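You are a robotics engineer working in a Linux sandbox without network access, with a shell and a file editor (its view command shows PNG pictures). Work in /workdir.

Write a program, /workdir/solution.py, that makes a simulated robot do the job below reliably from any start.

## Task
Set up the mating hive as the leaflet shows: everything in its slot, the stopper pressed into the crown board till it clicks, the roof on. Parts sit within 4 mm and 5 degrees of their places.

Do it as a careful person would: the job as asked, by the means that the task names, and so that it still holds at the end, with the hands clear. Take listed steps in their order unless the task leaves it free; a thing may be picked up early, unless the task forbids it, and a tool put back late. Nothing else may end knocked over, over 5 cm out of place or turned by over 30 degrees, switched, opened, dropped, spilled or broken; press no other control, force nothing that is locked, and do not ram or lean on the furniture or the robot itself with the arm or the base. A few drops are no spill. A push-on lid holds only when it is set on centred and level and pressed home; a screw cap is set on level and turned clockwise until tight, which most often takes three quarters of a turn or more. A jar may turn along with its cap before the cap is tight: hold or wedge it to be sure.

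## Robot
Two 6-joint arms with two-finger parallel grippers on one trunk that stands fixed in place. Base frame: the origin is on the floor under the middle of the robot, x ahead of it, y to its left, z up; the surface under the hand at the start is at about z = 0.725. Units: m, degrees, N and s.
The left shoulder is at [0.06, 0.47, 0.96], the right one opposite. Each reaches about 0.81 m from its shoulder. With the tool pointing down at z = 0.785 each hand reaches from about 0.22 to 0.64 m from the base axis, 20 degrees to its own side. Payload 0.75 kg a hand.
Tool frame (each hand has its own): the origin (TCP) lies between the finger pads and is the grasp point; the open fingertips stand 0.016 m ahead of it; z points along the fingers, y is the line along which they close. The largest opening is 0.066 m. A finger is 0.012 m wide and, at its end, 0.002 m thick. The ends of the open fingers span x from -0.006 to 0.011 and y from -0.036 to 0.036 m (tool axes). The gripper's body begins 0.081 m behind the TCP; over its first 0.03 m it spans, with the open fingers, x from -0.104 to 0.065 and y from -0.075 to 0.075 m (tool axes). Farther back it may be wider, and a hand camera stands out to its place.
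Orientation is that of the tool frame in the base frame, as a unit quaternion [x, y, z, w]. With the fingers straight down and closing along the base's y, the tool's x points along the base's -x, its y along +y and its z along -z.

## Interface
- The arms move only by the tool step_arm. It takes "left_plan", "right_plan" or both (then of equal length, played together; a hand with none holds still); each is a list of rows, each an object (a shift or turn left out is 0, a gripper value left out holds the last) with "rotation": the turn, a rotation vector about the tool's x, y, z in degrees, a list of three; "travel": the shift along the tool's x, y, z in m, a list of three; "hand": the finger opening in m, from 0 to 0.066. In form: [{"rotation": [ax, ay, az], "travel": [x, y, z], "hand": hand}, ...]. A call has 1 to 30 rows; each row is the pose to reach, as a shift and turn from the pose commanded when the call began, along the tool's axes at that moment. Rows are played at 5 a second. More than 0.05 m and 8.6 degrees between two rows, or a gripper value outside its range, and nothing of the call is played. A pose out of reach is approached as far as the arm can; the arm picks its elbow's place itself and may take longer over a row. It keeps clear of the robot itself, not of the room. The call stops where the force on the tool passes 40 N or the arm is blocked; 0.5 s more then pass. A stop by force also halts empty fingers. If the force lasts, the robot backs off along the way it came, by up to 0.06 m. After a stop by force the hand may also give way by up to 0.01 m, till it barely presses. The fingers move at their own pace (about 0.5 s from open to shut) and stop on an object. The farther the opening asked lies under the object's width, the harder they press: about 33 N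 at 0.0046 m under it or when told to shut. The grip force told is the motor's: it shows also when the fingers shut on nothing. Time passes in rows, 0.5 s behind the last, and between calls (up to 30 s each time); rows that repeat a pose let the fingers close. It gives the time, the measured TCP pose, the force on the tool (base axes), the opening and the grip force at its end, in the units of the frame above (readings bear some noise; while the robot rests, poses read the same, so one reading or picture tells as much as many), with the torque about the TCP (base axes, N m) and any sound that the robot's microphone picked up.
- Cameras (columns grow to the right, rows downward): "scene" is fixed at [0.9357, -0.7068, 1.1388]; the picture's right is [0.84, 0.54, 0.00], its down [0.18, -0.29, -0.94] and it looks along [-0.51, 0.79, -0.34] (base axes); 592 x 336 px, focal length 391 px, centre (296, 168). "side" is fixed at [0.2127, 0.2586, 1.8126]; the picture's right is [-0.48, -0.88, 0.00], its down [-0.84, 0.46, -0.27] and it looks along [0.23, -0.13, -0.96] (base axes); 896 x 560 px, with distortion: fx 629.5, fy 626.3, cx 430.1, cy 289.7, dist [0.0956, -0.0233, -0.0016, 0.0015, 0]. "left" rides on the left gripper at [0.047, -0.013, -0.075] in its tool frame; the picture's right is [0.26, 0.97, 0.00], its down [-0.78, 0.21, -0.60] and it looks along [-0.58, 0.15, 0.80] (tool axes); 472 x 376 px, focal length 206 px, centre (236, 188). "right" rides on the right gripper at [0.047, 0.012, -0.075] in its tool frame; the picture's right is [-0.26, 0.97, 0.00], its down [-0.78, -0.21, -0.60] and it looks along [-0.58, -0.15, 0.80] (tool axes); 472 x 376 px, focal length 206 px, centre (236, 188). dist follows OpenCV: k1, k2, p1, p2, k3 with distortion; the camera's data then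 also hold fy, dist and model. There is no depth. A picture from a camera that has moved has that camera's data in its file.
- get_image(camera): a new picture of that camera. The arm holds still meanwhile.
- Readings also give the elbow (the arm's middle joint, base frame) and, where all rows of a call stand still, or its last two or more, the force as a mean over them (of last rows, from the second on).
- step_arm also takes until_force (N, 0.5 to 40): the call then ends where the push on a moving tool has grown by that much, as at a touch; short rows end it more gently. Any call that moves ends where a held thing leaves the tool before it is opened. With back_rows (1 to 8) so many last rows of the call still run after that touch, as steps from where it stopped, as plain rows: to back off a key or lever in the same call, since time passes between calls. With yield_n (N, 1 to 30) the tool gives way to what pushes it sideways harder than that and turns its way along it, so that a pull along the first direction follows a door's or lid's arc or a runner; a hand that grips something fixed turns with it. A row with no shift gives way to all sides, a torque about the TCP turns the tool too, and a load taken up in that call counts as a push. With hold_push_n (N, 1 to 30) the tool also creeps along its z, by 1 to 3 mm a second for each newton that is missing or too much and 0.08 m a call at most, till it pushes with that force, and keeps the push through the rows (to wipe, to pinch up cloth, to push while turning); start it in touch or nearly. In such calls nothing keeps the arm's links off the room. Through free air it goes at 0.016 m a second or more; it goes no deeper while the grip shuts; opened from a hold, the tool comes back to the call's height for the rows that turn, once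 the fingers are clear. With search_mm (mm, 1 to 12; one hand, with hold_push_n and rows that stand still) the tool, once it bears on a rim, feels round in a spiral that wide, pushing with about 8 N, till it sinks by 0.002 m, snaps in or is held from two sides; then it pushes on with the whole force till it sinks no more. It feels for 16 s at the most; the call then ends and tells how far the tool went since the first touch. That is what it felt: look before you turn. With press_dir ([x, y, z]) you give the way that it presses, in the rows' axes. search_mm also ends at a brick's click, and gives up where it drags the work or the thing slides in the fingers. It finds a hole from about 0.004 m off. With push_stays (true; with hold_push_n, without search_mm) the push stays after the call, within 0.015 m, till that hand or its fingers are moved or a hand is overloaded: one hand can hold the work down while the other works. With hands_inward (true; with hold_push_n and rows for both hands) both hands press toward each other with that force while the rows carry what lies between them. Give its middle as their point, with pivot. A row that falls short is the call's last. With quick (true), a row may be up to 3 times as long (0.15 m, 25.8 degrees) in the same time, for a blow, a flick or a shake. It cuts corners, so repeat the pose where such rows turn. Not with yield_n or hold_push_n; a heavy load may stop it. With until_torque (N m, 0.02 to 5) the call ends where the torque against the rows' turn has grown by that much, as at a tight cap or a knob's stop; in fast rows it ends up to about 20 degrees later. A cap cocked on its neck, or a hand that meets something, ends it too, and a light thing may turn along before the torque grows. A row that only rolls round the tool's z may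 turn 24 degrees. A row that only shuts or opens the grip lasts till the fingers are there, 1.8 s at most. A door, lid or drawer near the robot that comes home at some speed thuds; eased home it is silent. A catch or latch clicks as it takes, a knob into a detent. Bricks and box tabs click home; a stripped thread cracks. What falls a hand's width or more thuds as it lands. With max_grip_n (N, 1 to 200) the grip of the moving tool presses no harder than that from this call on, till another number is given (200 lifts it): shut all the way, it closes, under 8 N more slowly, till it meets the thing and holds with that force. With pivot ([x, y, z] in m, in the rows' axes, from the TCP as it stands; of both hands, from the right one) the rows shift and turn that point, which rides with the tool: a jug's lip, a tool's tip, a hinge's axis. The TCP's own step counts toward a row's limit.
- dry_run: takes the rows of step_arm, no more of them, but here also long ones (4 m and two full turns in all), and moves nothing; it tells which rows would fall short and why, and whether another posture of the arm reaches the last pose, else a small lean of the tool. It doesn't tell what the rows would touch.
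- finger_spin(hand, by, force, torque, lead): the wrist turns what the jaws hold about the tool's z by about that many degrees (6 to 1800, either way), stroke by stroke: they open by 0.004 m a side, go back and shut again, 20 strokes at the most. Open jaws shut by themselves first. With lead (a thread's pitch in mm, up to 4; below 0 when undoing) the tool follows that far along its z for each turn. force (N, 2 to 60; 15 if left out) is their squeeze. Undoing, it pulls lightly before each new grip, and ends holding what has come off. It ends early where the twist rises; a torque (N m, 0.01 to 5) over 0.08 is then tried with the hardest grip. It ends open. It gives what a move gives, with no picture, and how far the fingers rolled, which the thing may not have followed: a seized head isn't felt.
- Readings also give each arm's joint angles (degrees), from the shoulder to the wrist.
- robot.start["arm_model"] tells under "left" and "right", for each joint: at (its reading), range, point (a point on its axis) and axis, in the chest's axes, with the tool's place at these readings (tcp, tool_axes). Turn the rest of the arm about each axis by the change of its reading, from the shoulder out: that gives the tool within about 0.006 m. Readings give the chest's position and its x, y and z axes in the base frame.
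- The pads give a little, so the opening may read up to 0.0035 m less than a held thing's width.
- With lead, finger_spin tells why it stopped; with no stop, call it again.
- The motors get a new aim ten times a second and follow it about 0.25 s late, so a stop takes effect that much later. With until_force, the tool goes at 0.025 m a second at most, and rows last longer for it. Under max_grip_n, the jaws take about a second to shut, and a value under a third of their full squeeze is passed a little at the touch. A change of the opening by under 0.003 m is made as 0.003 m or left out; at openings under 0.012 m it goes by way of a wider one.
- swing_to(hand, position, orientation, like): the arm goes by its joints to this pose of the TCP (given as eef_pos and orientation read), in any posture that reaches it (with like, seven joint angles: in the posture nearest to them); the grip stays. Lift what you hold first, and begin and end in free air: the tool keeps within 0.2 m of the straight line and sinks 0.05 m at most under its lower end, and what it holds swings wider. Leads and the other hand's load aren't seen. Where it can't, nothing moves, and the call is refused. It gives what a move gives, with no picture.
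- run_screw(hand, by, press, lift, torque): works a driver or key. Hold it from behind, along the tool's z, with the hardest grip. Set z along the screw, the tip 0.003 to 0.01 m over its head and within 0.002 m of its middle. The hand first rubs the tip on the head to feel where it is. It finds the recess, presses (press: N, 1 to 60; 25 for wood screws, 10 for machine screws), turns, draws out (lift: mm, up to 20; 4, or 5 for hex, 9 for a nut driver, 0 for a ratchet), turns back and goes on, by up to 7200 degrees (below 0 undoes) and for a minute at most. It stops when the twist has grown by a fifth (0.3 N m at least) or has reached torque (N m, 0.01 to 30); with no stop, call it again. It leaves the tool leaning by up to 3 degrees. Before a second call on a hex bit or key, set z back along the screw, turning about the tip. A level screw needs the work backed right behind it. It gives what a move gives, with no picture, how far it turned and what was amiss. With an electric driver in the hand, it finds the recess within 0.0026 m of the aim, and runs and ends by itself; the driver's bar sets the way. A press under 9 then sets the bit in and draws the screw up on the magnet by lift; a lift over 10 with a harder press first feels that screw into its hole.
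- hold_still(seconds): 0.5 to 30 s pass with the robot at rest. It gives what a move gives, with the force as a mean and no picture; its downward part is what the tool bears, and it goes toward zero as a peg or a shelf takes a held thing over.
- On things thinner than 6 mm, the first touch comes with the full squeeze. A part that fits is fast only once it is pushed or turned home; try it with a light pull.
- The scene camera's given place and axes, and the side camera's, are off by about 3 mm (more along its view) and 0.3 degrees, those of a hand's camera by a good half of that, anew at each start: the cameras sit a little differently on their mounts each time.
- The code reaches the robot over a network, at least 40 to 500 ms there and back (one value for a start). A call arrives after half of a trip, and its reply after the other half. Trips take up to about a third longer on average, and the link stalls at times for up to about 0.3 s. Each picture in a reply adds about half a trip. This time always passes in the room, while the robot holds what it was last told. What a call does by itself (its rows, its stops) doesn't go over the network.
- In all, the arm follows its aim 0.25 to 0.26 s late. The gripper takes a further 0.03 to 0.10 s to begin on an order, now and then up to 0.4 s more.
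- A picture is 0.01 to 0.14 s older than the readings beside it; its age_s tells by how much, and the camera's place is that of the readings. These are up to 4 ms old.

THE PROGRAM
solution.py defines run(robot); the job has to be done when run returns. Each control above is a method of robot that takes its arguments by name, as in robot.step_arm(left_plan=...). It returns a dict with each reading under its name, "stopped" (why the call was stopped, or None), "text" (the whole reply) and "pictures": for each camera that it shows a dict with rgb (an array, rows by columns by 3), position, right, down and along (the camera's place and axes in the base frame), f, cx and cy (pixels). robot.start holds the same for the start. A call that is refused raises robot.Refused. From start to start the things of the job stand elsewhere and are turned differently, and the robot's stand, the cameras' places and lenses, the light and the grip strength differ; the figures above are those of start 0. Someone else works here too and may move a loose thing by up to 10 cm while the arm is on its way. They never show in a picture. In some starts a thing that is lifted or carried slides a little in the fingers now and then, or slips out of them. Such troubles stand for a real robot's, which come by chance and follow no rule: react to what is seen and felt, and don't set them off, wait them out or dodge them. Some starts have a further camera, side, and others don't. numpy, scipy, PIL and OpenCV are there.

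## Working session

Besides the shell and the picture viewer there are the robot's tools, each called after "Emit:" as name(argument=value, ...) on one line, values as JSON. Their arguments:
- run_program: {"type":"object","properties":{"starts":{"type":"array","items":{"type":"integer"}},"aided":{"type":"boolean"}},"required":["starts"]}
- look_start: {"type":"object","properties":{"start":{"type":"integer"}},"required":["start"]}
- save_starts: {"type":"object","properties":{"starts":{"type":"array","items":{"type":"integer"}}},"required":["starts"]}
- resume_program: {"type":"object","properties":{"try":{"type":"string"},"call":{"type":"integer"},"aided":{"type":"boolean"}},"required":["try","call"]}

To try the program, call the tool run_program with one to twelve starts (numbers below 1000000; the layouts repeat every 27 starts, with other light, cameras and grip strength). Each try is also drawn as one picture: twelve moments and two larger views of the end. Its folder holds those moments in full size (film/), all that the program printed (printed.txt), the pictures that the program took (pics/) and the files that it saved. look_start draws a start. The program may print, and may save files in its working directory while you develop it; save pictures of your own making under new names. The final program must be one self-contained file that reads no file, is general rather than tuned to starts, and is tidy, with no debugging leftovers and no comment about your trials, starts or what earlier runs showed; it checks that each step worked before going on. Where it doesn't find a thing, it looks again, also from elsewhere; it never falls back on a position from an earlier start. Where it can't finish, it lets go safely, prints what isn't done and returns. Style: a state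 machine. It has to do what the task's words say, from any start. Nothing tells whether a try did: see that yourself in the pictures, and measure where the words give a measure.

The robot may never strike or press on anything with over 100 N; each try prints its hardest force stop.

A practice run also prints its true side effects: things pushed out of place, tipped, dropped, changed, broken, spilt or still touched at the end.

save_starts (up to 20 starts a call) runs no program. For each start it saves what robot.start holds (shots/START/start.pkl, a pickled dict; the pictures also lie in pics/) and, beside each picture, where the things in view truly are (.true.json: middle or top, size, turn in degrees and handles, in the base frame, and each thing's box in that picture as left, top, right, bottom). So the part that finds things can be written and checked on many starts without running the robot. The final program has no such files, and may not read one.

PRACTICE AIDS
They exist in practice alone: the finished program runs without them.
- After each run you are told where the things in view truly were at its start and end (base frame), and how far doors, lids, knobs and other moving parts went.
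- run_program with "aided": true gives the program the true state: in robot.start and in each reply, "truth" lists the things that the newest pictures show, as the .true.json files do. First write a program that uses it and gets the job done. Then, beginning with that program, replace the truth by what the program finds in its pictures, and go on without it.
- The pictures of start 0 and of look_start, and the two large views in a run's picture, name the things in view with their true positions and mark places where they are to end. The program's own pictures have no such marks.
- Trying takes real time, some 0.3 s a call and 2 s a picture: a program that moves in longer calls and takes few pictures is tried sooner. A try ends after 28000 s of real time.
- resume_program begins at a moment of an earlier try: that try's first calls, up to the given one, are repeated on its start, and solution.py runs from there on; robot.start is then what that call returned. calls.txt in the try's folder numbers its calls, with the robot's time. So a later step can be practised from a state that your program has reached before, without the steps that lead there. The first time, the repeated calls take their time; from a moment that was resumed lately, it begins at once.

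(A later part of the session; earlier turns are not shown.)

Emit:
run_program(starts=[27,28,29,30,31,32,33,34,35,36,37,38], aided=true)

```text
start 27: the program ran to its end; ended at 54 s after 20 calls; force stops 0; side effects: none; picture: runs/026_start27/film.png
truly, at the start (base frame, m): mating hive middle [0.519, 0.141, 0.784], turned -179.0 degrees; fondant feeder middle [0.364, -0.062, 0.773], turned 159.0 degrees; comb frame middle [0.553, -0.025, 0.781], turned -91.0 degrees; comb frame middle [0.552, -0.069, 0.781], turned -91.0 degrees; comb frame middle [0.551, -0.113, 0.781], turned -91.0 degrees; comb frame middle [0.55, -0.157, 0.781], turned -91.0 degrees; queen excluder middle [0.549, -0.197, 0.786], turned -91.0 degrees; entrance slide middle [0.637, -0.279, 0.73], turned -98.0 degrees; crown board middle [0.639, 0.42, 0.736], turned 155.0 degrees; hive roof middle [0.378, 0.403, 0.758], turned -84.0 degrees; stopper middle [0.319, -0.217, 0.736], turned 32.0 degrees; slide holder middle [0.41, -0.2, 0.741], turned 0.0 degrees; frame holder middle [0.551, -0.109, 0.738], turned -91.0 degrees
truly, at the end (base frame, m): mating hive middle [0.519, 0.141, 0.784], turned -179.0 degrees; fondant feeder middle [0.364, -0.062, 0.773], turned 159.0 degrees; comb frame middle [0.553, -0.025, 0.781], turned -91.0 degrees; comb frame middle [0.552, -0.069, 0.781], turned -91.0 degrees; comb frame middle [0.551, -0.113, 0.781], turned -91.0 degrees; comb frame middle [0.55, -0.157, 0.781], turned -91.0 degrees; queen excluder middle [0.549, -0.197, 0.786], turned -91.0 degrees; entrance slide middle [0.637, -0.279, 0.73], turned -98.0 degrees; crown board middle [0.639, 0.42, 0.736], turned 155.0 degrees; hive roof middle [0.378,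 0.403, 0.758], turned -84.0 degrees; stopper middle [0.319, -0.217, 0.736], turned 32.0 degrees; slide holder middle [0.41, -0.2, 0.741], turned 0.0 degrees
   3     4s spot mating hive 1 True 0.57/453 [0.53 0.13 0.78] 0.6s hive[ 6. -9. -0.] y-2 t0/0
   3     4s spot fondant feeder 1 True 0.67/97 [ 0.37 -0.07  0.77] 0.2s feeder[ 2. -6.  0.] y-2 t0/0
   5     9s match l hive 0.51/212 feeder 0.55/45  0.2s hive[ 7. -8. -0.] y-0 t0/0 feeder[ 7. -9.  0.] y-1 t0/0
   5     9s spot hive roof 1 True 0.61/176 [0.39 0.39 0.76] 0.2s roof[ 8. -9. -0.] y+0 t0/0
   5     9s spot crown board 1 True 0.67/140 [0.65 0.41 0.74] 0.2s board[ 7. -8.  0.] y+1 t0/0
   7    14s match l hive 0.60/334 roof 0.51/180 board 0.69/173 feeder 0.61/27  0.3s hive[ 4. -8. -0.] y+0 t0/0 roof[ 4. -9. -0.] y+0 t0/0
   9    21s match l hive 0.58/143 roof 0.68/168 board 0.69/98 feeder 0.74/26  0.3s hive[ 4. -6. -0.] y-0 t0/0 roof[ 5. -6. -0.] y-0 t0/0
  13    30s match r hive 0.71/110 feeder 0.71/84  0.3s hive[ 5. -4. -0.] y-0 t0/0 roof[ 5. -5. -0.] y+0 t0/0
  15    36s match r hive 0.55/94 roof 0.75/47 board 0.67/12 feeder 0.74/55  0.3s hive[ 4. -3. -0.] y-0 t0/0 roof[ 6. -4. -0.] y-0 t0/0
  17    41s match r hive 0.57/145 roof 0.63/25 board 0.49/29 feeder 0.68/52  0.3s hive[ 4. -3. -0.] y-0 t0/0 roof[ 6. -4. -0.] y-0 t0/0
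  19    49s match r hive 0.83/37 feeder 0.76/110  0.1s hive[ 4. -3. -0.] y-0 t0/0 roof[ 6. -4. -0.] y-0 t0/0
  20    54s spot leaflet 8 True 0.50/346 [0.73 0.04 0.86] 1.2s 
  20    54s spot frame holder 8 True 0.55/263 [ 0.55 -0.11  0.74] 6.6s 
  20    54s spot slide holder 8 True 0.75/240 [ 0.41 -0.2   0.74] 1.1s holder[ 1. -2.  0.] y-0 t0/0
  20    54s spot entrance slide 8 True 0.51/115 [ 0.64 -0.28  0.73] 4.1s slide[ 1. -3. -1.] y-0 t63/64
  20    54s spot stopper 8 True 0.65/61 [ 0.32 -0.22  0.74] 1.0s stoppe[ 1. -1.  0.] y+76 t0/0
  20    54s ALL hive[ 5. -2. -0.] y-0 t0/0 roof[ 6. -3. -0.] y-0 t0/0 board[ 6. -4.  0.] y-0 t0/0 feeder[ 3. -2.  0.] y-1 t0/0 holder[ 1. -2.  0.] y-0 t0/0 slide[ 1. -4. -1.] y-0 t63/64 stoppe[ 1. -1.  0.] y+76 t0/0 exclud[ 2. -2. -0.] y-1 t1/2 fr1[ 2. -4. -0.] y-1 t0/0 fr2[ 2. -4. -0.] y-0 t0/0 fr3[ 2. -4. -1.] y-1 t0/0 fr4[ 2. -4. -1.] y-1 t0/0 [array([ 0.49,  0.67, -0.31, -1.89, -1.17, -0.45]), array([-0.24,  0.68, -0.56, -0.1 , -0.14,  0.05])]

start 28: the program ran to its end; ended at 61 s after 20 calls; force stops 0; side effects: none; picture: runs/026_start28/film.png
truly, at the start (base frame, m): mating hive middle [0.547, -0.004, 0.784], turned 111.0 degrees; fondant feeder middle [0.35, -0.07, 0.773], turned 0.0 degrees; comb frame middle [0.557, -0.185, 0.781], turned -92.0 degrees; comb frame middle [0.556, -0.229, 0.781], turned -92.0 degrees; comb frame middle [0.554, -0.273, 0.781], turned -92.0 degrees; comb frame middle [0.553, -0.317, 0.781], turned -92.0 degrees; queen excluder middle [0.551, -0.357, 0.786], turned -92.0 degrees; entrance slide middle [0.309, -0.163, 0.73], turned 89.0 degrees; crown board middle [0.596, 0.306, 0.736], turned -83.0 degrees; hive roof middle [0.406, 0.291, 0.758], turned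 -104.0 degrees; stopper middle [0.38, -0.391, 0.736], turned -84.0 degrees; slide holder middle [0.354, -0.212, 0.741], turned 1.0 degrees; frame holder middle [0.554, -0.269, 0.738], turned -92.0 degrees
truly, at the end (base frame, m): mating hive middle [0.547, -0.004, 0.784], turned 111.0 degrees; fondant feeder middle [0.35, -0.07, 0.773], turned 0.0 degrees; comb frame middle [0.557, -0.185, 0.781], turned -92.0 degrees; comb frame middle [0.556, -0.229, 0.781], turned -92.0 degrees; comb frame middle [0.554, -0.273, 0.781], turned -92.0 degrees; comb frame middle [0.553, -0.317, 0.781], turned -92.0 degrees; queen excluder middle [0.551, -0.357, 0.786], turned -92.0 degrees; entrance slide middle [0.309, -0.163, 0.73], turned 89.0 degrees; crown board middle [0.596, 0.306, 0.736], turned -83.0 degrees; hive roof middle [0.406, 0.291, 0.758], turned -104.0 degrees; stopper middle [0.38, -0.391, 0.736], turned -84.0 degrees; slide holder middle [0.354, -0.212, 0.741], turned 1.0 degrees; frame holder middle [0.554, -0.269, 0.738], turned -92.0 degrees
   3     4s spot hive roof 1 True 0.70/163 [0.41 0.29 0.76] 0.3s roof[ 5.  4. -0.] y-3 t0/0
   3     4s spot crown board 1 True 0.60/132 [0.6  0.3  0.74] 0.3s board[ 6. -3.  0.] y-3 t0/0
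   5    11s match l roof 0.69/162 board 0.62/85  0.2s roof[ 2.  3. -0.] y+1 t0/0 board[3. 4. 0.] y+0 t0/0
   7    16s match l roof 0.44/110 board 0.67/138  0.2s roof[ 0.  2. -0.] y+1 t0/0 board[1. 2. 0.] y+0 t0/0
   9    24s match l roof 0.73/192 board 0.68/97  0.2s roof[ 0.  2. -0.] y+1 t0/0 board[1. 3. 0.] y+0 t0/0
  13    34s match r roof 0.59/35  0.1s roof[ 0.  1. -0.] y+1 t0/0 board[1. 3. 0.] y+0 t0/0
  15    41s match r roof 0.71/69 board 0.29/57  0.2s roof[-1. -2. -0.] y+0 t0/0 board[-1. -3.  0.] y-0 t0/0
  17    47s match r roof 0.53/94 board 0.38/65  0.2s roof[-0. -1. -0.] y+0 t0/0 board[ 0. -0.  0.] y+0 t0/0
  17    47s spot frame holder 1 True 0.35/63 [ 0.56 -0.27  0.74] 1.1s holder[1. 1. 0.] y-0 t0/0
  19    56s match r holder 0.32/99 exclud 0.42/19 fr2 0.50/38 fr3 0.68/69 fr4 0.56/53  0.4s roof[-0. -1. -0.] y+0 t0/0 holder[1. 0. 0.] y+0 t0/0
  19    56s spot fondant feeder 1 True 0.66/100 [ 0.35 -0.07  0.77] 0.3s feeder[0. 0. 0.] y-0 t0/0
  20    61s spot mating hive 8 True 0.59/603 [ 0.55 -0.01  0.78] 2.9s hive[ 1. -2. -0.] y+0 t0/0
  20    61s spot leaflet 8 True 0.44/394 [0.76 0.09 0.86] 1.2s 
  20    61s spot slide holder 8 True 0.60/179 [ 0.35 -0.21  0.74] 1.5s holder[ 1. -2.  0.] y+0 t0/0
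  20    61s spot entrance slide 8 True 0.45/78 [ 0.31 -0.17  0.73] 3.7s slide[-0. -2.  4.] y-0 t64/64
  20    61s spot stopper 8 True 0.52/62 [ 0.38 -0.39  0.74] 0.8s stoppe[ 1. -1.  0.] y+45 t0/0
  20    61s ALL hive[ 1. -2. -0.] y-0 t0/0 roof[ 1. -3. -0.] y+0 t0/0 holder[ 2. -2.  0.] y+0 t0/0 board[ 1. -3.  0.] y+0 t0/0 feeder[ 2. -1.  0.] y-0 t0/0 holder[ 1. -2.  0.] y+0 t0/0 slide[ 0. -2.  4.] y-0 t64/64 stoppe[ 1. -1.  0.] y+45 t0/0 exclud[ 2. -1.  0.] y+0 t1/2 fr1[ 1. -3. -0.] y-0 t0/0 fr2[ 1. -2. -0.] y+0 t0/0 fr3[ 2. -1.  0.] y+0 t0/0 fr4[ 1. -1.  0.] y+0 t0/0 [array([ 0.52,  0.84, -1.13, -1.4 ,  0.76, -1.23]), array([ 0.51,  0.18, -0.24, -1.63, -0.49, -3.75])]

start 29: the program ran to its end; ended at 51 s after 20 calls; force stops 0; side effects: none; picture: runs/026_start29/film.png
truly, at the start (base frame, m): mating hive middle [0.464, 0.133, 0.784], turned -85.0 degrees; fondant feeder middle [0.312, 0.093, 0.773], turned 165.0 degrees; comb frame middle [0.472, -0.037, 0.781], turned -91.0 degrees; comb frame middle [0.472, -0.081, 0.781], turned -91.0 degrees; comb frame middle [0.471, -0.125, 0.781], turned -91.0 degrees; comb frame middle [0.47, -0.169, 0.781], turned -91.0 degrees; queen excluder middle [0.469, -0.208, 0.786], turned -91.0 degrees; entrance slide middle [0.295, -0.013, 0.73], turned -179.0 degrees; crown board middle [0.491, 0.477, 0.736], turned 93.0 degrees; hive roof middle [0.287, 0.417, 0.758], turned -80.0 degrees; stopper middle [0.313, -0.241, 0.736], turned -75.0 degrees; slide holder middle [0.31, -0.15, 0.741], turned 0.0 degrees; frame holder middle [0.471, -0.12, 0.738], turned -91.0 degrees
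truly, at the end (base frame, m): mating hive middle [0.464, 0.133, 0.784], turned -85.0 degrees; fondant feeder middle [0.312, 0.093, 0.773], turned 165.0 degrees; comb frame middle [0.472, -0.037, 0.781], turned -91.0 degrees; comb frame middle [0.472, -0.081, 0.781], turned -91.0 degrees; comb frame middle [0.471, -0.125, 0.781], turned -91.0 degrees; comb frame middle [0.47, -0.169, 0.781], turned -91.0 degrees; queen excluder middle [0.469, -0.208, 0.786], turned -91.0 degrees; entrance slide middle [0.295, -0.013, 0.73], turned -179.0 degrees; crown board middle [0.491, 0.477, 0.736], turned 93.0 degrees; hive roof middle [0.287, 0.417, 0.758], turned -80.0 degrees; stopper middle [0.313, -0.241, 0.736], turned -75.0 degrees; slide holder middle [0.31, -0.15, 0.741], turned 0.0 degrees
   3     4s spot crown board 1 True 0.56/159 [0.5  0.47 0.74] 0.3s board[ 6. -4.  0.] y-2 t0/0
   5    10s match l board 0.60/186  0.1s board[-4. -3.  0.] y-0 t0/0
   7    15s match l board 0.59/153  0.1s board[-1. -3.  0.] y+0 t0/0
   9    22s match l board 0.59/92  0.1s board[-1. -3.  0.] y+0 t0/0
   9    22s spot mating hive 1 True 0.55/303 [0.46 0.13 0.78] 0.4s hive[-2. -4. -0.] y-0 t0/0
   9    22s spot hive roof 1 True 0.63/159 [0.29 0.41 0.76] 0.3s roof[-1. -4. -0.] y-0 t0/0
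  13    29s match r hive 0.53/162  0.2s hive[-1. -3. -0.] y-0 t0/0 roof[-1. -3. -0.] y-0 t0/0
  13    29s spot frame holder 1 True 0.39/134 [ 0.47 -0.12  0.74] 1.5s holder[ 0. -3.  0.] y+0 t0/0
  15    35s match r hive 0.46/83 roof 0.68/56 holder 0.30/88 board 0.52/13 exclud 0.57/23 fr1 0.77/60 fr2 0.69/63 fr3 0.67/67 fr4 0.61/64  0.8s hive[ 0. -2. -0.] y-0 t0/0 roof[-1. -2. -0.] y+0 t0/0
  17    40s match r hive 0.40/92 roof 0.43/37 holder 0.26/104 board 0.52/8 exclud 0.53/31 fr1 0.74/77 fr2 0.68/79 fr3 0.70/80 fr4 0.76/77  0.7s hive[ 1. -2. -0.] y-0 t0/0 roof[-0. -2. -0.] y+0 t0/0
  19    47s match r hive 0.65/32 holder 0.57/101 exclud 0.18/7 fr1 0.76/86 fr2 0.73/44 fr3 0.72/28 fr4 0.56/10  0.4s hive[ 0. -2. -0.] y-0 t0/0 roof[-0. -2. -0.] y-0 t0/0
  20    51s spot leaflet 8 True 0.38/231 [0.69 0.14 0.86] 1.1s 
  20    51s spot fondant feeder 8 True 0.56/169 [0.31 0.09 0.77] 1.3s feeder[ 0. -1.  0.] y+1 t0/0
  20    51s spot slide holder 8 True 0.61/171 [ 0.31 -0.15  0.74] 1.7s holder[ 1. -1.  0.] y+0 t0/0
  20    51s spot entrance slide 8 False  [ 0.   -0.01  0.03] 4.0s 
  20    51s spot stopper 8 True 0.63/68 [ 0.31 -0.24  0.74] 1.0s stoppe[ 1. -0.  0.] y+21 t0/0
  20    51s ALL hive[-1. -1. -0.] y+0 t0/0 roof[-2. -1. -0.] y+0 t0/0 board[-2.  0.  0.] y+1 t0/0 feeder[-0. -1.  0.] y+1 t0/0 holder[ 1. -2.  0.] y+0 t0/0 stoppe[ 1. -0.  0.] y+21 t0/0 exclud[1. 0. 1.] y+0 t1/2 fr1[ 0.  0. -0.] y-0 t0/0 fr2[-0.  1. -0.] y+0 t0/0 fr3[ 0.  0. -0.] y+0 t0/0 fr4[ 1. -0.  0.] y+0 t1/0 [array([ 0.56, -0.15, -0.13, -1.37,  0.57, -0.63]), array([ 0.21,  0.19, -0.36, -0.44, -0.21,  2.2 ])]

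start 30: the program ran to its end; ended at 52 s after 20 calls; force stops 0; side effects: none; picture: runs/026_start30/film.png
truly, at the start (base frame, m): mating hive middle [0.402, 0.096, 0.784], turned -3.0 degrees; fondant feeder middle [0.363, -0.045, 0.773], turned -100.0 degrees; comb frame middle [0.497, -0.077, 0.781], turned -76.0 degrees; comb frame middle [0.507, -0.119, 0.781], turned -76.0 degrees; comb frame middle [0.518, -0.162, 0.781], turned -76.0 degrees; comb frame middle [0.529, -0.205, 0.781], turned -76.0 degrees; queen excluder middle [0.538, -0.243, 0.786], turned -76.0 degrees; entrance slide middle [0.326, -0.215, 0.755], turned 87.0 degrees; crown board middle [0.541, 0.426, 0.736], turned -120.0 degrees; hive roof middle [0.333, 0.417, 0.758], turned -89.0 degrees; stopper middle [0.559, -0.34, 0.736], turned -19.0 degrees; slide holder middle [0.337, -0.243, 0.741], turned 11.0 degrees; frame holder middle [0.517, -0.158, 0.738], turned -76.0 degrees
truly, at the end (base frame, m): mating hive middle [0.402, 0.096, 0.784], turned -3.0 degrees; fondant feeder middle [0.363, -0.045, 0.773], turned -100.0 degrees; comb frame middle [0.497, -0.077, 0.781], turned -76.0 degrees; comb frame middle [0.507, -0.119, 0.781], turned -76.0 degrees; comb frame middle [0.518, -0.162, 0.781], turned -76.0 degrees; comb frame middle [0.529, -0.205, 0.781], turned -76.0 degrees; queen excluder middle [0.538, -0.243, 0.786], turned -76.0 degrees; entrance slide middle [0.326, -0.215, 0.755], turned 87.0 degrees; crown board middle [0.541, 0.426, 0.736], turned -120.0 degrees; hive roof middle [0.333, 0.417, 0.758], turned -89.0 degrees; stopper middle [0.559, -0.34, 0.736], turned -19.0 degrees; slide holder middle [0.337, -0.243, 0.741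], turned 11.0 degrees
   3     3s spot crown board 1 True 0.66/161 [0.54 0.43 0.74] 0.2s board[-1.  6.  0.] y+1 t0/0
   5    10s match l board 0.73/181  0.1s board[2. 4. 0.] y+0 t0/0
   7    14s match l board 0.71/176  0.1s board[3. 3. 0.] y+0 t0/0
   9    21s match l board 0.73/104  0.1s board[3. 3. 0.] y+1 t0/0
   9    21s spot hive roof 1 True 0.59/154 [0.34 0.42 0.76] 0.3s roof[ 3.  1. -0.] y-0 t0/0
  13    30s match r   0.0s roof[ 3.  1. -0.] y-0 t0/0 board[3. 3. 0.] y+0 t0/0
  15    36s match r roof 0.42/61 board 0.30/39  0.2s roof[ 3.  0. -0.] y-0 t0/0 board[3. 2. 0.] y+0 t0/0
  17    40s match r board 0.27/46  0.3s roof[ 3. -0. -0.] y-1 t0/0 board[3. 1. 0.] y+0 t0/0
  19    48s match r   0.0s roof[ 3. -0. -0.] y-1 t0/0 board[3. 1. 0.] y+0 t0/0
  19    48s spot fondant feeder 1 True 0.52/94 [ 0.37 -0.06  0.77] 0.3s feeder[  5. -10.   0.] y-0 t0/0
  20    52s spot mating hive 8 True 0.50/404 [0.41 0.09 0.78] 2.4s hive[ 4. -3.  0.] y+0 t0/0
  20    52s spot leaflet 8 True 0.55/387 [0.75 0.02 0.86] 1.1s 
  20    52s spot frame holder 8 True 0.36/288 [ 0.52 -0.16  0.74] 6.0s 
  20    52s spot slide holder 8 False  [0.   0.   0.02] 1.5s 
  20    52s spot entrance slide 8 False  [ 0.   -0.01  0.03] 4.8s 
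  20    52s spot stopper 8 True 0.43/69 [ 0.56 -0.34  0.74] 0.9s stoppe[-0. -3.  0.] y+20 t0/0
  20    52s ALL hive[ 4. -4.  0.] y-0 t0/0 roof[ 5. -3. -0.] y-1 t0/0 board[ 6. -4.  0.] y-0 t0/0 feeder[ 4. -4.  0.] y-1 t0/0 stoppe[-0. -3.  0.] y+20 t0/0 exclud[ 1. -2. -0.] y-1 t1/2 fr1[ 2. -3. -1.] y-1 t1/0 fr2[ 2. -3. -0.] y-1 t1/0 fr3[ 2. -3.  0.] y-1 t0/0 fr4[ 1. -2.  0.] y-0 t0/0 [array([ 0.51,  0.93, -0.51, -1.66, -1.27,  0.64]), array([ 0.56,  0.74, -0.22, -2.32, -0.55,  4.46])]

start 31: the program ran to its end; ended at 51 s after 20 calls; force stops 0; side effects: none; picture: runs/026_start31/film.png
truly, at the start (base frame, m): mating hive middle [0.39, 0.046, 0.784], turned -74.0 degrees; fondant feeder middle [0.261, -0.139, 0.773], turned -81.0 degrees; comb frame middle [0.468, -0.153, 0.781], turned -102.0 degrees; comb frame middle [0.459, -0.196, 0.781], turned -102.0 degrees; comb frame middle [0.449, -0.239, 0.781], turned -102.0 degrees; comb frame middle [0.44, -0.282, 0.781], turned -102.0 degrees; queen excluder middle [0.431, -0.321, 0.786], turned -102.0 degrees; entrance slide middle [0.236, -0.269, 0.734], turned 172.0 degrees; crown board middle [0.551, 0.346, 0.736], turned -61.0 degrees; hive roof middle [0.32, 0.356, 0.758], turned 84.0 degrees; stopper middle [0.428, -0.425, 0.736], turned 171.0 degrees; slide holder middle [0.268, -0.293, 0.741], turned -22.0 degrees; frame holder middle [0.45, -0.234, 0.738], turned -102.0 degrees; leaflet middle [0.681, -0.043, 0.858], turned -87.0 degrees
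truly, at the end (base frame, m): mating hive middle [0.39, 0.046, 0.784], turned -74.0 degrees; fondant feeder middle [0.261, -0.139, 0.773], turned -81.0 degrees; comb frame middle [0.468, -0.153, 0.781], turned -102.0 degrees; comb frame middle [0.459, -0.196, 0.781], turned -102.0 degrees; comb frame middle [0.449, -0.239, 0.781], turned -102.0 degrees; comb frame middle [0.44, -0.282, 0.781], turned -102.0 degrees; queen excluder middle [0.431, -0.321, 0.786], turned -102.0 degrees; entrance slide middle [0.236, -0.269, 0.734], turned 172.0 degrees; crown board middle [0.551, 0.346, 0.736], turned -61.0 degrees; hive roof middle [0.32, 0.356, 0.758], turned 84.0 degrees; stopper middle [0.428, -0.425, 0.736], turned 171.0 degrees; slide holder middle [0.268, -0.293, 0.741], turned -22.0 degrees; frame holder middle [0.45, -0.234, 0.738], turned -102.0 degrees
   3     4s spot mating hive 1 True 0.65/375 [0.4  0.04 0.78] 0.6s hive[ 6. -8. -0.] y+6 t0/0
   3     4s spot crown board 1 True 0.77/156 [0.53 0.35 0.74] 0.3s board[-22.   4.   0.] y+5 t0/0
   5    10s match l hive 0.67/178 board 0.77/99  0.2s hive[ 1. -3. -0.] y+2 t0/0 board[-10.   3.   0.] y+2 t0/0
   7    14s match l hive 0.55/179 board 0.78/156  0.2s hive[-3.  0. -0.] y+1 t0/0 board[-9.  3.  0.] y+1 t0/0
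   9    21s match l hive 0.69/373 board 0.80/121  0.2s hive[-5.  1. -0.] y+1 t0/0 board[-9.  3.  0.] y+1 t0/0
   9    21s spot hive roof 1 True 0.52/172 [0.31 0.36 0.76] 0.3s roof[-8. -0. -0.] y+1 t0/0
  13    29s match r hive 0.76/240 board 0.22/4  0.2s hive[-3.  1. -0.] y+1 t0/0 roof[-8. -0. -0.] y+1 t0/0
  13    29s spot frame holder 1 True 0.46/147 [ 0.45 -0.23  0.74] 2.1s holder[1. 2. 0.] y+0 t0/0
  15    35s match r hive 0.65/136 roof 0.72/39 holder 0.51/90 board 0.71/54 exclud 0.54/51 fr1 0.73/75 fr2 0.54/78 fr3 0.54/81 fr4 0.50/86  0.7s hive[-4. -0. -0.] y+1 t0/0 roof[-8. -3. -0.] y+1 t0/0
  17    40s match r hive 0.60/147 roof 0.54/32 holder 0.51/60 board 0.66/72 exclud 0.50/36 fr1 0.81/86 fr2 0.58/89 fr3 0.49/95 fr4 0.53/55  0.8s hive[-2.  1. -0.] y+1 t0/0 roof[-7. -2. -0.] y+2 t0/0
  19    47s match r hive 0.79/186 holder 0.51/97 exclud 0.51/42 fr1 0.62/27 fr2 0.53/9 fr3 0.58/52 fr4 0.81/50  0.5s hive[-2.  2. -0.] y+1 t0/0 roof[-7. -0. -0.] y+1 t0/0
  20    51s spot leaflet 8 True 0.61/338 [ 0.65 -0.03  0.86] 1.2s 
  20    51s spot fondant feeder 8 True 0.61/119 [ 0.26 -0.14  0.77] 1.2s feeder[1. 3. 0.] y+2 t0/0
  20    51s spot slide holder 8 True 0.56/161 [ 0.27 -0.29  0.74] 1.6s holder[6. 4. 0.] y+1 t0/0
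  20    51s spot entrance slide 8 True 0.54/97 [ 0.24 -0.26  0.75] 3.7s slide[ 4.  5. 15.] y+2 t76/81
  20    51s spot stopper 8 True 0.72/80 [ 0.44 -0.42  0.74] 0.8s stoppe[8. 9. 0.] y+87 t0/0
  20    51s ALL hive[-1.  6. -0.] y+2 t0/0 roof[-9.  4. -0.] y+2 t0/0 holder[5. 7. 0.] y+1 t0/0 board[-9. 10.  0.] y+1 t0/0 feeder[1. 3. 0.] y+2 t0/0 holder[6. 4. 0.] y+1 t0/0 slide[ 4.  4. 16.] y+2 t75/81 stoppe[8. 9. 0.] y+87 t0/0 exclud[8. 9. 0.] y+1 t1/2 fr1[ 3.  9. -0.] y+1 t1/0 fr2[4. 8. 1.] y+0 t1/0 fr3[ 6. 10. -1.] y+1 t2/0 fr4[6. 9. 0.] y+1 t1/0 [array([ 1.37,  0.88, -0.03, -0.44,  3.18,  2.89]), array([ 2.44,  1.49, -1.94, -3.41, -0.65,  5.78])]

start 32: the program ran to its end; ended at 48 s after 20 calls; force stops 0; side effects: none; picture: runs/026_start32/film.png
truly, at the start (base frame, m): mating hive middle [0.501, 0.044, 0.784], turned -90.0 degrees; fondant feeder middle [0.431, -0.129, 0.773], turned -94.0 degrees; comb frame middle [0.579, -0.156, 0.781], turned -94.0 degrees; comb frame middle [0.575, -0.2, 0.781], turned -94.0 degrees; comb frame middle [0.572, -0.244, 0.781], turned -94.0 degrees; comb frame middle [0.569, -0.288, 0.781], turned -94.0 degrees; queen excluder middle [0.566, -0.328, 0.786], turned -94.0 degrees; entrance slide middle [0.617, -0.029, 0.73], turned -148.0 degrees; crown board middle [0.617, 0.419, 0.736], turned -80.0 degrees; hive roof middle [0.399, 0.332, 0.758], turned -95.0 degrees; stopper middle [0.455, -0.366, 0.736], turned -75.0 degrees; slide holder middle [0.41, -0.25, 0.741], turned 0.0 degrees
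truly, at the end (base frame, m): mating hive middle [0.501, 0.044, 0.784], turned -90.0 degrees; fondant feeder middle [0.431, -0.129, 0.773], turned -94.0 degrees; comb frame middle [0.579, -0.156, 0.781], turned -94.0 degrees; comb frame middle [0.575, -0.2, 0.781], turned -94.0 degrees; comb frame middle [0.572, -0.244, 0.781], turned -94.0 degrees; comb frame middle [0.569, -0.288, 0.781], turned -94.0 degrees; queen excluder middle [0.566, -0.328, 0.786], turned -94.0 degrees; entrance slide middle [0.617, -0.029, 0.73], turned -148.0 degrees; crown board middle [0.617, 0.419, 0.736], turned -80.0 degrees; hive roof middle [0.399, 0.332, 0.758], turned -95.0 degrees; stopper middle [0.455, -0.366, 0.736], turned -75.0 degrees; slide holder middle [0.41, -0.25, 0.741], turned 0.0 degrees
   3     4s spot mating hive 1 True 0.72/351 [0.51 0.04 0.78] 0.6s hive[ 7.  1. -0.] y+3 t0/0
   3     4s spot crown board 1 True 0.61/113 [0.61 0.42 0.74] 0.2s board[-7.  6.  0.] y+2 t0/0
   5     8s match l hive 0.61/165 board 0.67/153  0.2s hive[ 4.  1. -0.] y+2 t0/0 board[-3.  5.  0.] y+1 t0/0
   5     8s spot hive roof 1 True 0.57/204 [0.4  0.33 0.76] 0.3s roof[-1. -0. -0.] y+1 t0/0
   7    13s match l hive 0.55/227 roof 0.41/157 board 0.70/213  0.3s hive[ 2.  0. -0.] y+1 t0/0 roof[-1.  0. -0.] y+1 t0/0
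   9    19s match l hive 0.69/160 roof 0.72/185 board 0.68/108  0.2s hive[ 5.  1. -0.] y+1 t0/0 roof[-1. -0. -0.] y+1 t0/0
  13    27s match r hive 0.58/249 roof 0.36/2  0.2s hive[ 3. -1. -0.] y+1 t0/0 roof[-1. -1. -0.] y+1 t0/0
  13    27s spot frame holder 1 True 0.46/110 [ 0.58 -0.24  0.74] 2.0s holder[6. 1. 0.] y+1 t0/0
  13    27s spot fondant feeder 1 True 0.61/94 [ 0.44 -0.13  0.77] 0.2s feeder[ 5. -0.  0.] y+0 t0/0
  15    33s match r hive 0.57/105 roof 0.75/70 holder 0.50/67 board 0.71/28 feeder 0.67/51 exclud 0.45/3 fr1 0.40/68 fr2 0.52/65 fr3 0.53/50 fr4 0.59/34  0.8s hive[ 2. -0. -0.] y+1 t0/0 roof[-1. -3. -0.] y+1 t0/0
  17    38s match r hive 0.54/138 roof 0.70/57 holder 0.40/60 board 0.58/35 feeder 0.65/68 exclud 0.72/55 fr1 0.70/83 fr2 0.54/87 fr3 0.51/94 fr4 0.54/98  0.8s hive[ 2. -2. -0.] y+1 t0/0 roof[-1. -5. -0.] y+1 t0/0
  19    44s match r hive 0.62/87 holder 0.57/93 feeder 0.62/58 exclud 0.43/17 fr3 0.59/61 fr4 0.67/48  0.5s hive[ 2.  0. -0.] y+1 t0/0 roof[-0. -4. -0.] y+1 t0/0
  20    48s spot leaflet 8 True 0.50/384 [0.78 0.05 0.86] 1.3s 
  20    48s spot slide holder 8 True 0.76/254 [ 0.41 -0.25  0.74] 1.7s holder[3. 1. 0.] y+0 t0/0
  20    48s spot entrance slide 8 True 0.39/53 [ 0.62 -0.03  0.73] 4.2s slide[ 2. -1. -1.] y+1 t63/64
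  20    48s spot stopper 8 True 0.73/76 [ 0.46 -0.36  0.74] 0.8s stoppe[3. 1. 0.] y+87 t0/0
  20    48s ALL hive[ 3.  0. -0.] y+1 t0/0 roof[ 1. -3. -0.] y+1 t0/0 board[ 0. -1.  0.] y+0 t0/0 feeder[3. 2. 0.] y-0 t0/0 holder[3. 1. 0.] y+0 t0/0 slide[ 2. -1. -1.] y+1 t63/64 stoppe[3. 1. 0.] y+87 t0/0 exclud[ 4.  2. -1.] y+0 t2/2 fr1[1. 1. 1.] y-0 t2/0 fr2[ 3.  4. -1.] y-1 t1/0 fr3[3. 2. 0.] y-0 t1/0 fr4[3. 3. 1.] y+1 t1/0 [array([ 1.11,  0.61, -0.4 , -2.54,  0.03,  0.93]), array([ 0.47,  0.66, -0.32, -0.94, -1.4 ,  4.53])]

start 33: the program ran to its end; ended at 51 s after 20 calls; force stops 0; side effects: none; picture: runs/026_start33/film.png
truly, at the start (base frame, m): mating hive middle [0.354, 0.055, 0.784], turned 28.0 degrees; fondant feeder middle [0.248, -0.155, 0.773], turned -87.0 degrees; comb frame middle [0.477, -0.127, 0.781], turned -93.0 degrees; comb frame middle [0.475, -0.171, 0.781], turned -93.0 degrees; comb frame middle [0.473, -0.215, 0.781], turned -93.0 degrees; comb frame middle [0.471, -0.259, 0.781], turned -93.0 degrees; queen excluder middle [0.469, -0.298, 0.786], turned -93.0 degrees; entrance slide middle [0.269, -0.355, 0.73], turned 151.0 degrees; crown board middle [0.524, 0.317, 0.736], turned -90.0 degrees; hive roof middle [0.308, 0.359, 0.758], turned -80.0 degrees; stopper middle [0.524, -0.397, 0.736], turned 123.0 degrees; frame holder middle [0.473, -0.21, 0.738], turned -93.0 degrees; slide holder middle [0.31, -0.25, 0.741], turned 0.0 degrees; leaflet middle [0.724, 0.049, 0.858], turned -93.0 degrees
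truly, at the end (base frame, m): mating hive middle [0.354, 0.055, 0.784], turned 28.0 degrees; fondant feeder middle [0.248, -0.155, 0.773], turned -87.0 degrees; comb frame middle [0.477, -0.127, 0.781], turned -93.0 degrees; comb frame middle [0.475, -0.171, 0.781], turned -93.0 degrees; comb frame middle [0.473, -0.215, 0.781], turned -93.0 degrees; comb frame middle [0.471, -0.259, 0.781], turned -93.0 degrees; queen excluder middle [0.469, -0.298, 0.786], turned -93.0 degrees; entrance slide middle [0.269, -0.355, 0.73], turned 151.0 degrees; crown board middle [0.524, 0.317, 0.736], turned -90.0 degrees; hive roof middle [0.308, 0.359, 0.758], turned -80.0 degrees; stopper middle [0.524, -0.397, 0.736], turned 123.0 degrees; slide holder middle [0.31, -0.25, 0.741], turned 0.0 degrees; frame holder middle [0.473, -0.21, 0.738], turned -93.0 degrees
   3     4s spot crown board 1 True 0.80/194 [0.53 0.32 0.74] 0.2s board[7. 2. 0.] y-2 t0/0
   5    10s match l board 0.79/155  0.1s board[7. 3. 0.] y+1 t0/0
   7    14s match l board 0.80/167  0.1s board[9. 3. 0.] y+1 t0/0
   9    21s match l board 0.77/109  0.1s board[9. 3. 0.] y+1 t0/0
  13    30s match r board 0.02/10  0.1s board[9. 3. 0.] y+0 t0/0
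  13    30s spot frame holder 1 True 0.41/113 [ 0.48 -0.21  0.74] 1.5s holder[7. 1. 0.] y+1 t0/0
  15    36s match r holder 0.49/86 board 0.51/46 exclud 0.43/24 fr1 0.75/70 fr2 0.62/72 fr3 0.53/79 fr4 0.51/82  0.6s holder[6. 1. 0.] y-0 t0/0 board[ 7. 11.  0.] y+0 t0/0
  17    41s match r holder 0.35/93 board 0.64/71 exclud 0.59/53 fr1 0.82/87 fr2 0.78/88 fr3 0.64/89 fr4 0.55/95  0.5s holder[10.  3.  0.] y+0 t0/0 board[4. 5. 0.] y+1 t0/0
  19    47s match r holder 0.43/141 exclud 0.55/38 fr1 0.55/21 fr2 0.42/4 fr3 0.28/33 fr4 0.79/48  0.3s holder[10.  3.  0.] y+1 t0/0 board[4. 5. 0.] y+1 t0/0
  20    51s spot mating hive 8 True 0.62/471 [0.36 0.06 0.78] 2.6s hive[11.  2.  0.] y+0 t0/0
  20    51s spot hive roof 8 True 0.43/449 [0.32 0.36 0.76] 1.2s roof[10.  1. -0.] y-0 t0/0
  20    51s spot leaflet 8 True 0.55/387 [0.71 0.05 0.86] 1.2s 
  20    51s spot fondant feeder 8 False  [0.   0.   0.05] 1.2s 
  20    51s spot slide holder 8 True 0.68/169 [ 0.32 -0.25  0.74] 1.7s holder[11. -0.  0.] y+0 t0/0
  20    51s spot entrance slide 8 True 0.66/105 [ 0.28 -0.35  0.73] 4.3s slide[11.  0.  2.] y+0 t66/64
  20    51s spot stopper 8 True 0.73/79 [ 0.54 -0.4   0.74] 1.0s stoppe[11.  1.  0.] y-83 t0/0
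  20    51s ALL hive[10. -1.  0.] y+0 t0/0 roof[ 8. -2. -0.] y-0 t0/0 holder[11. -0.  0.] y+0 t0/0 board[6. 1. 0.] y+1 t0/0 holder[11. -1.  0.] y+0 t0/0 slide[12. -1.  3.] y+0 t66/64 stoppe[11.  1.  0.] y-83 t0/0 exclud[11.  1. -0.] y+1 t2/2 fr1[10.  1.  0.] y-0 t2/0 fr2[11.  1.  0.] y+0 t1/0 fr3[11.  2. -0.] y-0 t1/0 fr4[11.  2.  0.] y+0 t1/0 [array([ 0.3 ,  0.9 , -0.84, -0.34, -1.69, -3.26]), array([ 0.74,  1.04, -0.53, -1.85, -3.54, -1.06])]

start 34: the program ran to its end; ended at 55 s after 20 calls; force stops 0; side effects: none; picture: runs/026_start34/film.png
truly, at the start (base frame, m): mating hive middle [0.401, 0.02, 0.784], turned 174.0 degrees; fondant feeder middle [0.278, -0.131, 0.773], turned -116.0 degrees; comb frame middle [0.441, -0.148, 0.781], turned -76.0 degrees; comb frame middle [0.451, -0.191, 0.781], turned -76.0 degrees; comb frame middle [0.462, -0.234, 0.781], turned -76.0 degrees; comb frame middle [0.473, -0.276, 0.781], turned -76.0 degrees; queen excluder middle [0.482, -0.315, 0.786], turned -76.0 degrees; entrance slide middle [0.392, -0.393, 0.73], turned 13.0 degrees; crown board middle [0.502, 0.337, 0.736], turned -86.0 degrees; hive roof middle [0.336, 0.306, 0.758], turned -90.0 degrees; stopper middle [0.632, -0.207, 0.736], turned -119.0 degrees; slide holder middle [0.31, -0.25, 0.741], turned 0.0 degrees; frame holder middle [0.461, -0.229, 0.738], turned -76.0 degrees
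truly, at the end (base frame, m): mating hive middle [0.401, 0.02, 0.784], turned 174.0 degrees; fondant feeder middle [0.278, -0.131, 0.773], turned -116.0 degrees; comb frame middle [0.441, -0.148, 0.781], turned -76.0 degrees; comb frame middle [0.451, -0.191, 0.781], turned -76.0 degrees; comb frame middle [0.462, -0.234, 0.781], turned -76.0 degrees; comb frame middle [0.473, -0.276, 0.781], turned -76.0 degrees; queen excluder middle [0.482, -0.315, 0.786], turned -76.0 degrees; entrance slide middle [0.392, -0.393, 0.73], turned 13.0 degrees; crown board middle [0.502, 0.337, 0.736], turned -86.0 degrees; hive roof middle [0.336, 0.306, 0.758], turned -90.0 degrees; stopper middle [0.632, -0.207, 0.736], turned -119.0 degrees; slide holder middle [0.31, -0.25, 0.741], turned 0.0 degrees; frame holder middle [0.461, -0.229, 0.738], turned -76.0 degrees
   3     4s spot crown board 1 True 0.52/203 [0.5  0.34 0.74] 0.2s board[-2.  2.  0.] y+1 t0/0
   5    11s match l board 0.52/170  0.1s board[-2. -0.  0.] y+1 t0/0
   5    11s spot hive roof 1 True 0.51/175 [0.33 0.3  0.76] 0.2s roof[-2. -4. -0.] y+1 t0/0
   7    16s match l roof 0.43/70 board 0.50/169  0.1s roof[-2. -4. -0.] y+1 t0/0 board[-4. -2.  0.] y+1 t0/0
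   9    23s match l roof 0.57/182 board 0.49/128  0.1s roof[-2. -3. -0.] y+1 t0/0 board[-3. -2.  0.] y+1 t0/0
  13    31s match r board 0.36/5  0.1s roof[-2. -3. -0.] y+1 t0/0 board[-3. -2.  0.] y+1 t0/0
  13    31s spot frame holder 1 True 0.41/111 [ 0.45 -0.23  0.74] 1.9s holder[-9. -0.  0.] y-1 t0/0
  15    38s match r roof 0.46/85 holder 0.49/80 board 0.40/46 exclud 0.61/38 fr1 0.35/79 fr2 0.51/76 fr3 0.49/78 fr4 0.55/72  0.6s roof[-3. -4. -0.] y+1 t0/0 holder[-5. -5.  0.] y-0 t0/0
  17    43s match r roof 0.33/84 holder 0.33/70 board 0.46/75 exclud 0.66/46 fr1 0.59/89 fr2 0.67/93 fr3 0.62/98 fr4 0.51/96  0.5s roof[-2. -3. -0.] y+1 t0/0 holder[-3. -4.  0.] y+0 t0/0
  19    50s match r holder 0.38/97 exclud 0.53/31 fr1 0.52/39 fr2 0.51/14 fr3 0.51/69 fr4 0.64/39  0.4s roof[-3. -2. -0.] y+1 t0/0 holder[-4. -4.  0.] y+0 t0/0
  20    54s spot mating hive 8 True 0.47/518 [0.4  0.02 0.78] 2.8s hive[-3. -4.  0.] y-0 t0/0
  20    54s spot leaflet 8 False  [0.   0.   0.15] 1.2s 
  20    54s spot fondant feeder 8 False  [0.   0.   0.05] 1.4s 
  20    54s spot slide holder 8 True 0.65/160 [ 0.31 -0.25  0.74] 1.6s holder[-3. -3.  0.] y+0 t0/0
  20    54s spot entrance slide 8 True 0.50/114 [ 0.39 -0.4   0.73] 4.1s slide[-2. -3.  1.] y+0 t64/64
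  20    54s spot stopper 8 True 0.61/74 [ 0.63 -0.21  0.74] 1.2s stoppe[-2. -4.  0.] y+45 t0/0
  20    54s ALL hive[-3. -4.  0.] y-0 t0/0 roof[-2. -3. -0.] y+1 t0/0 holder[-3. -4.  0.] y+0 t0/0 board[-3. -5.  0.] y+0 t0/0 holder[-2. -3.  0.] y+0 t0/0 slide[-2. -3.  2.] y+0 t64/64 stoppe[-2. -4.  0.] y+45 t0/0 exclud[-2. -2.  0.] y+0 t1/2 fr1[-4. -3. -2.] y+0 t1/0 fr2[-2. -3.  0.] y-1 t1/0 fr3[-2. -3.  0.] y+0 t0/0 fr4[-3. -3.  1.] y+0 t1/0 [array([ 0.82, -0.  , -0.47, -2.63,  1.52,  2.97]), array([ 0.42, -0.11, -0.06, -1.44,  0.4 , -4.6 ])]

start 35: the program ran to its end; ended at 52 s after 20 calls; force stops 0; side effects: none; picture: runs/026_start35/film.png
truly, at the start (base frame, m): mating hive middle [0.374, 0.144, 0.784], turned -161.0 degrees; fondant feeder middle [0.265, -0.043, 0.773], turned -74.0 degrees; comb frame middle [0.435, -0.038, 0.781], turned -94.0 degrees; comb frame middle [0.432, -0.082, 0.781], turned -94.0 degrees; comb frame middle [0.429, -0.126, 0.781], turned -94.0 degrees; comb frame middle [0.426, -0.17, 0.781], turned -94.0 degrees; queen excluder middle [0.424, -0.21, 0.786], turned -94.0 degrees; entrance slide middle [0.258, -0.318, 0.73], turned -104.0 degrees; crown board middle [0.459, 0.429, 0.736], turned 82.0 degrees; hive roof middle [0.281, 0.457, 0.758], turned -84.0 degrees; stopper middle [0.421, -0.33, 0.736], turned 58.0 degrees; slide holder middle [0.31, -0.15, 0.741], turned 0.0 degrees; frame holder middle [0.43, -0.121, 0.738], turned -94.0 degrees; leaflet middle [0.725, 0.115, 0.858], turned -76.0 degrees
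truly, at the end (base frame, m): mating hive middle [0.374, 0.144, 0.784], turned -161.0 degrees; fondant feeder middle [0.265, -0.043, 0.773], turned -74.0 degrees; comb frame middle [0.435, -0.038, 0.781], turned -94.0 degrees; comb frame middle [0.432, -0.082, 0.781], turned -94.0 degrees; comb frame middle [0.429, -0.126, 0.781], turned -94.0 degrees; comb frame middle [0.426, -0.17, 0.781], turned -94.0 degrees; queen excluder middle [0.424, -0.21, 0.786], turned -94.0 degrees; entrance slide middle [0.258, -0.318, 0.73], turned -104.0 degrees; crown board middle [0.459, 0.429, 0.736], turned 82.0 degrees; hive roof middle [0.281, 0.457, 0.758], turned -84.0 degrees; stopper middle [0.421, -0.33, 0.736], turned 58.0 degrees; slide holder middle [0.31, -0.15, 0.741], turned 0.0 degrees
   3     3s spot crown board 1 True 0.62/196 [0.46 0.43 0.74] 0.3s board[-1.  3.  0.] y+2 t0/0
   5    10s match l board 0.67/186  0.1s board[3. 1. 0.] y+1 t0/0
   7    15s match l board 0.68/207  0.1s board[4. 1. 0.] y+0 t0/0
   9    21s match l board 0.64/107  0.1s board[5. 1. 0.] y+0 t0/0
   9    21s spot hive roof 1 True 0.65/169 [0.29 0.46 0.76] 0.3s roof[ 5. -0. -0.] y+0 t0/0
  13    31s match r   0.0s roof[ 5. -0. -0.] y+0 t0/0 board[5. 1. 0.] y-0 t0/0
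  13    31s spot frame holder 1 True 0.47/146 [ 0.43 -0.12  0.74] 1.9s holder[-2.  3.  0.] y+1 t0/0
  15    37s match r roof 0.45/54 holder 0.50/92 board 0.26/48 exclud 0.49/28 fr1 0.27/67 fr2 0.50/69 fr3 0.48/68 fr4 0.43/69  0.7s roof[ 5.  0. -0.] y+0 t0/0 holder[-1. -2.  0.] y-0 t0/0
  17    42s match r holder 0.54/93 exclud 0.27/15 fr1 0.50/73 fr2 0.66/77 fr3 0.59/80 fr4 0.43/81  0.9s roof[ 5.  0. -0.] y+0 t0/0 holder[-1. -2.  0.] y-0 t0/0
  19    49s match r holder 0.47/101 exclud 0.43/28 fr1 0.79/119 fr2 0.55/91 fr3 0.58/47 fr4 0.59/17  0.4s roof[ 5.  0. -0.] y+0 t0/0 holder[-2. -3.  0.] y-0 t0/0
  20    52s spot mating hive 8 True 0.62/825 [0.38 0.14 0.78] 2.7s hive[5. 1. 0.] y+0 t0/0
  20    52s spot leaflet 8 True 0.38/377 [0.7  0.1  0.86] 1.2s 
  20    52s spot fondant feeder 8 False  [0.   0.   0.05] 1.3s 
  20    52s spot slide holder 8 False  [0.   0.   0.02] 1.7s 
  20    52s spot entrance slide 8 True 0.61/126 [ 0.26 -0.32  0.73] 4.3s slide[-3.  0.  1.] y-0 t65/64
  20    52s spot stopper 8 True 0.60/75 [ 0.42 -0.33  0.74] 1.0s stoppe[-3. -1.  0.] y+80 t0/0
  20    52s ALL hive[-1. -4.  0.] y-0 t0/0 roof[ 3. -3. -0.] y-0 t0/0 board[ 2. -4.  0.] y-1 t0/0 slide[-3.  0.  2.] y-0 t65/64 stoppe[-3. -1.  0.] y+80 t0/0 exclud[-2. -0.  0.] y-0 t1/2 fr1[-1. -2. -0.] y-1 t1/0 fr2[-1. -2.  0.] y-1 t1/0 fr3[-1. -2.  0.] y-0 t0/0 fr4[-2. -2.  0.] y-0 t1/0 [array([-0.93,  0.23, -0.83,  0.3 , -0.04,  0.73]), array([-1.13,  0.4 , -0.24,  1.64,  0.82,  0.81])]

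start 36: the program ran to its end; ended at 49 s after 20 calls; force stops 0; side effects: none; picture: runs/026_start36/film.png
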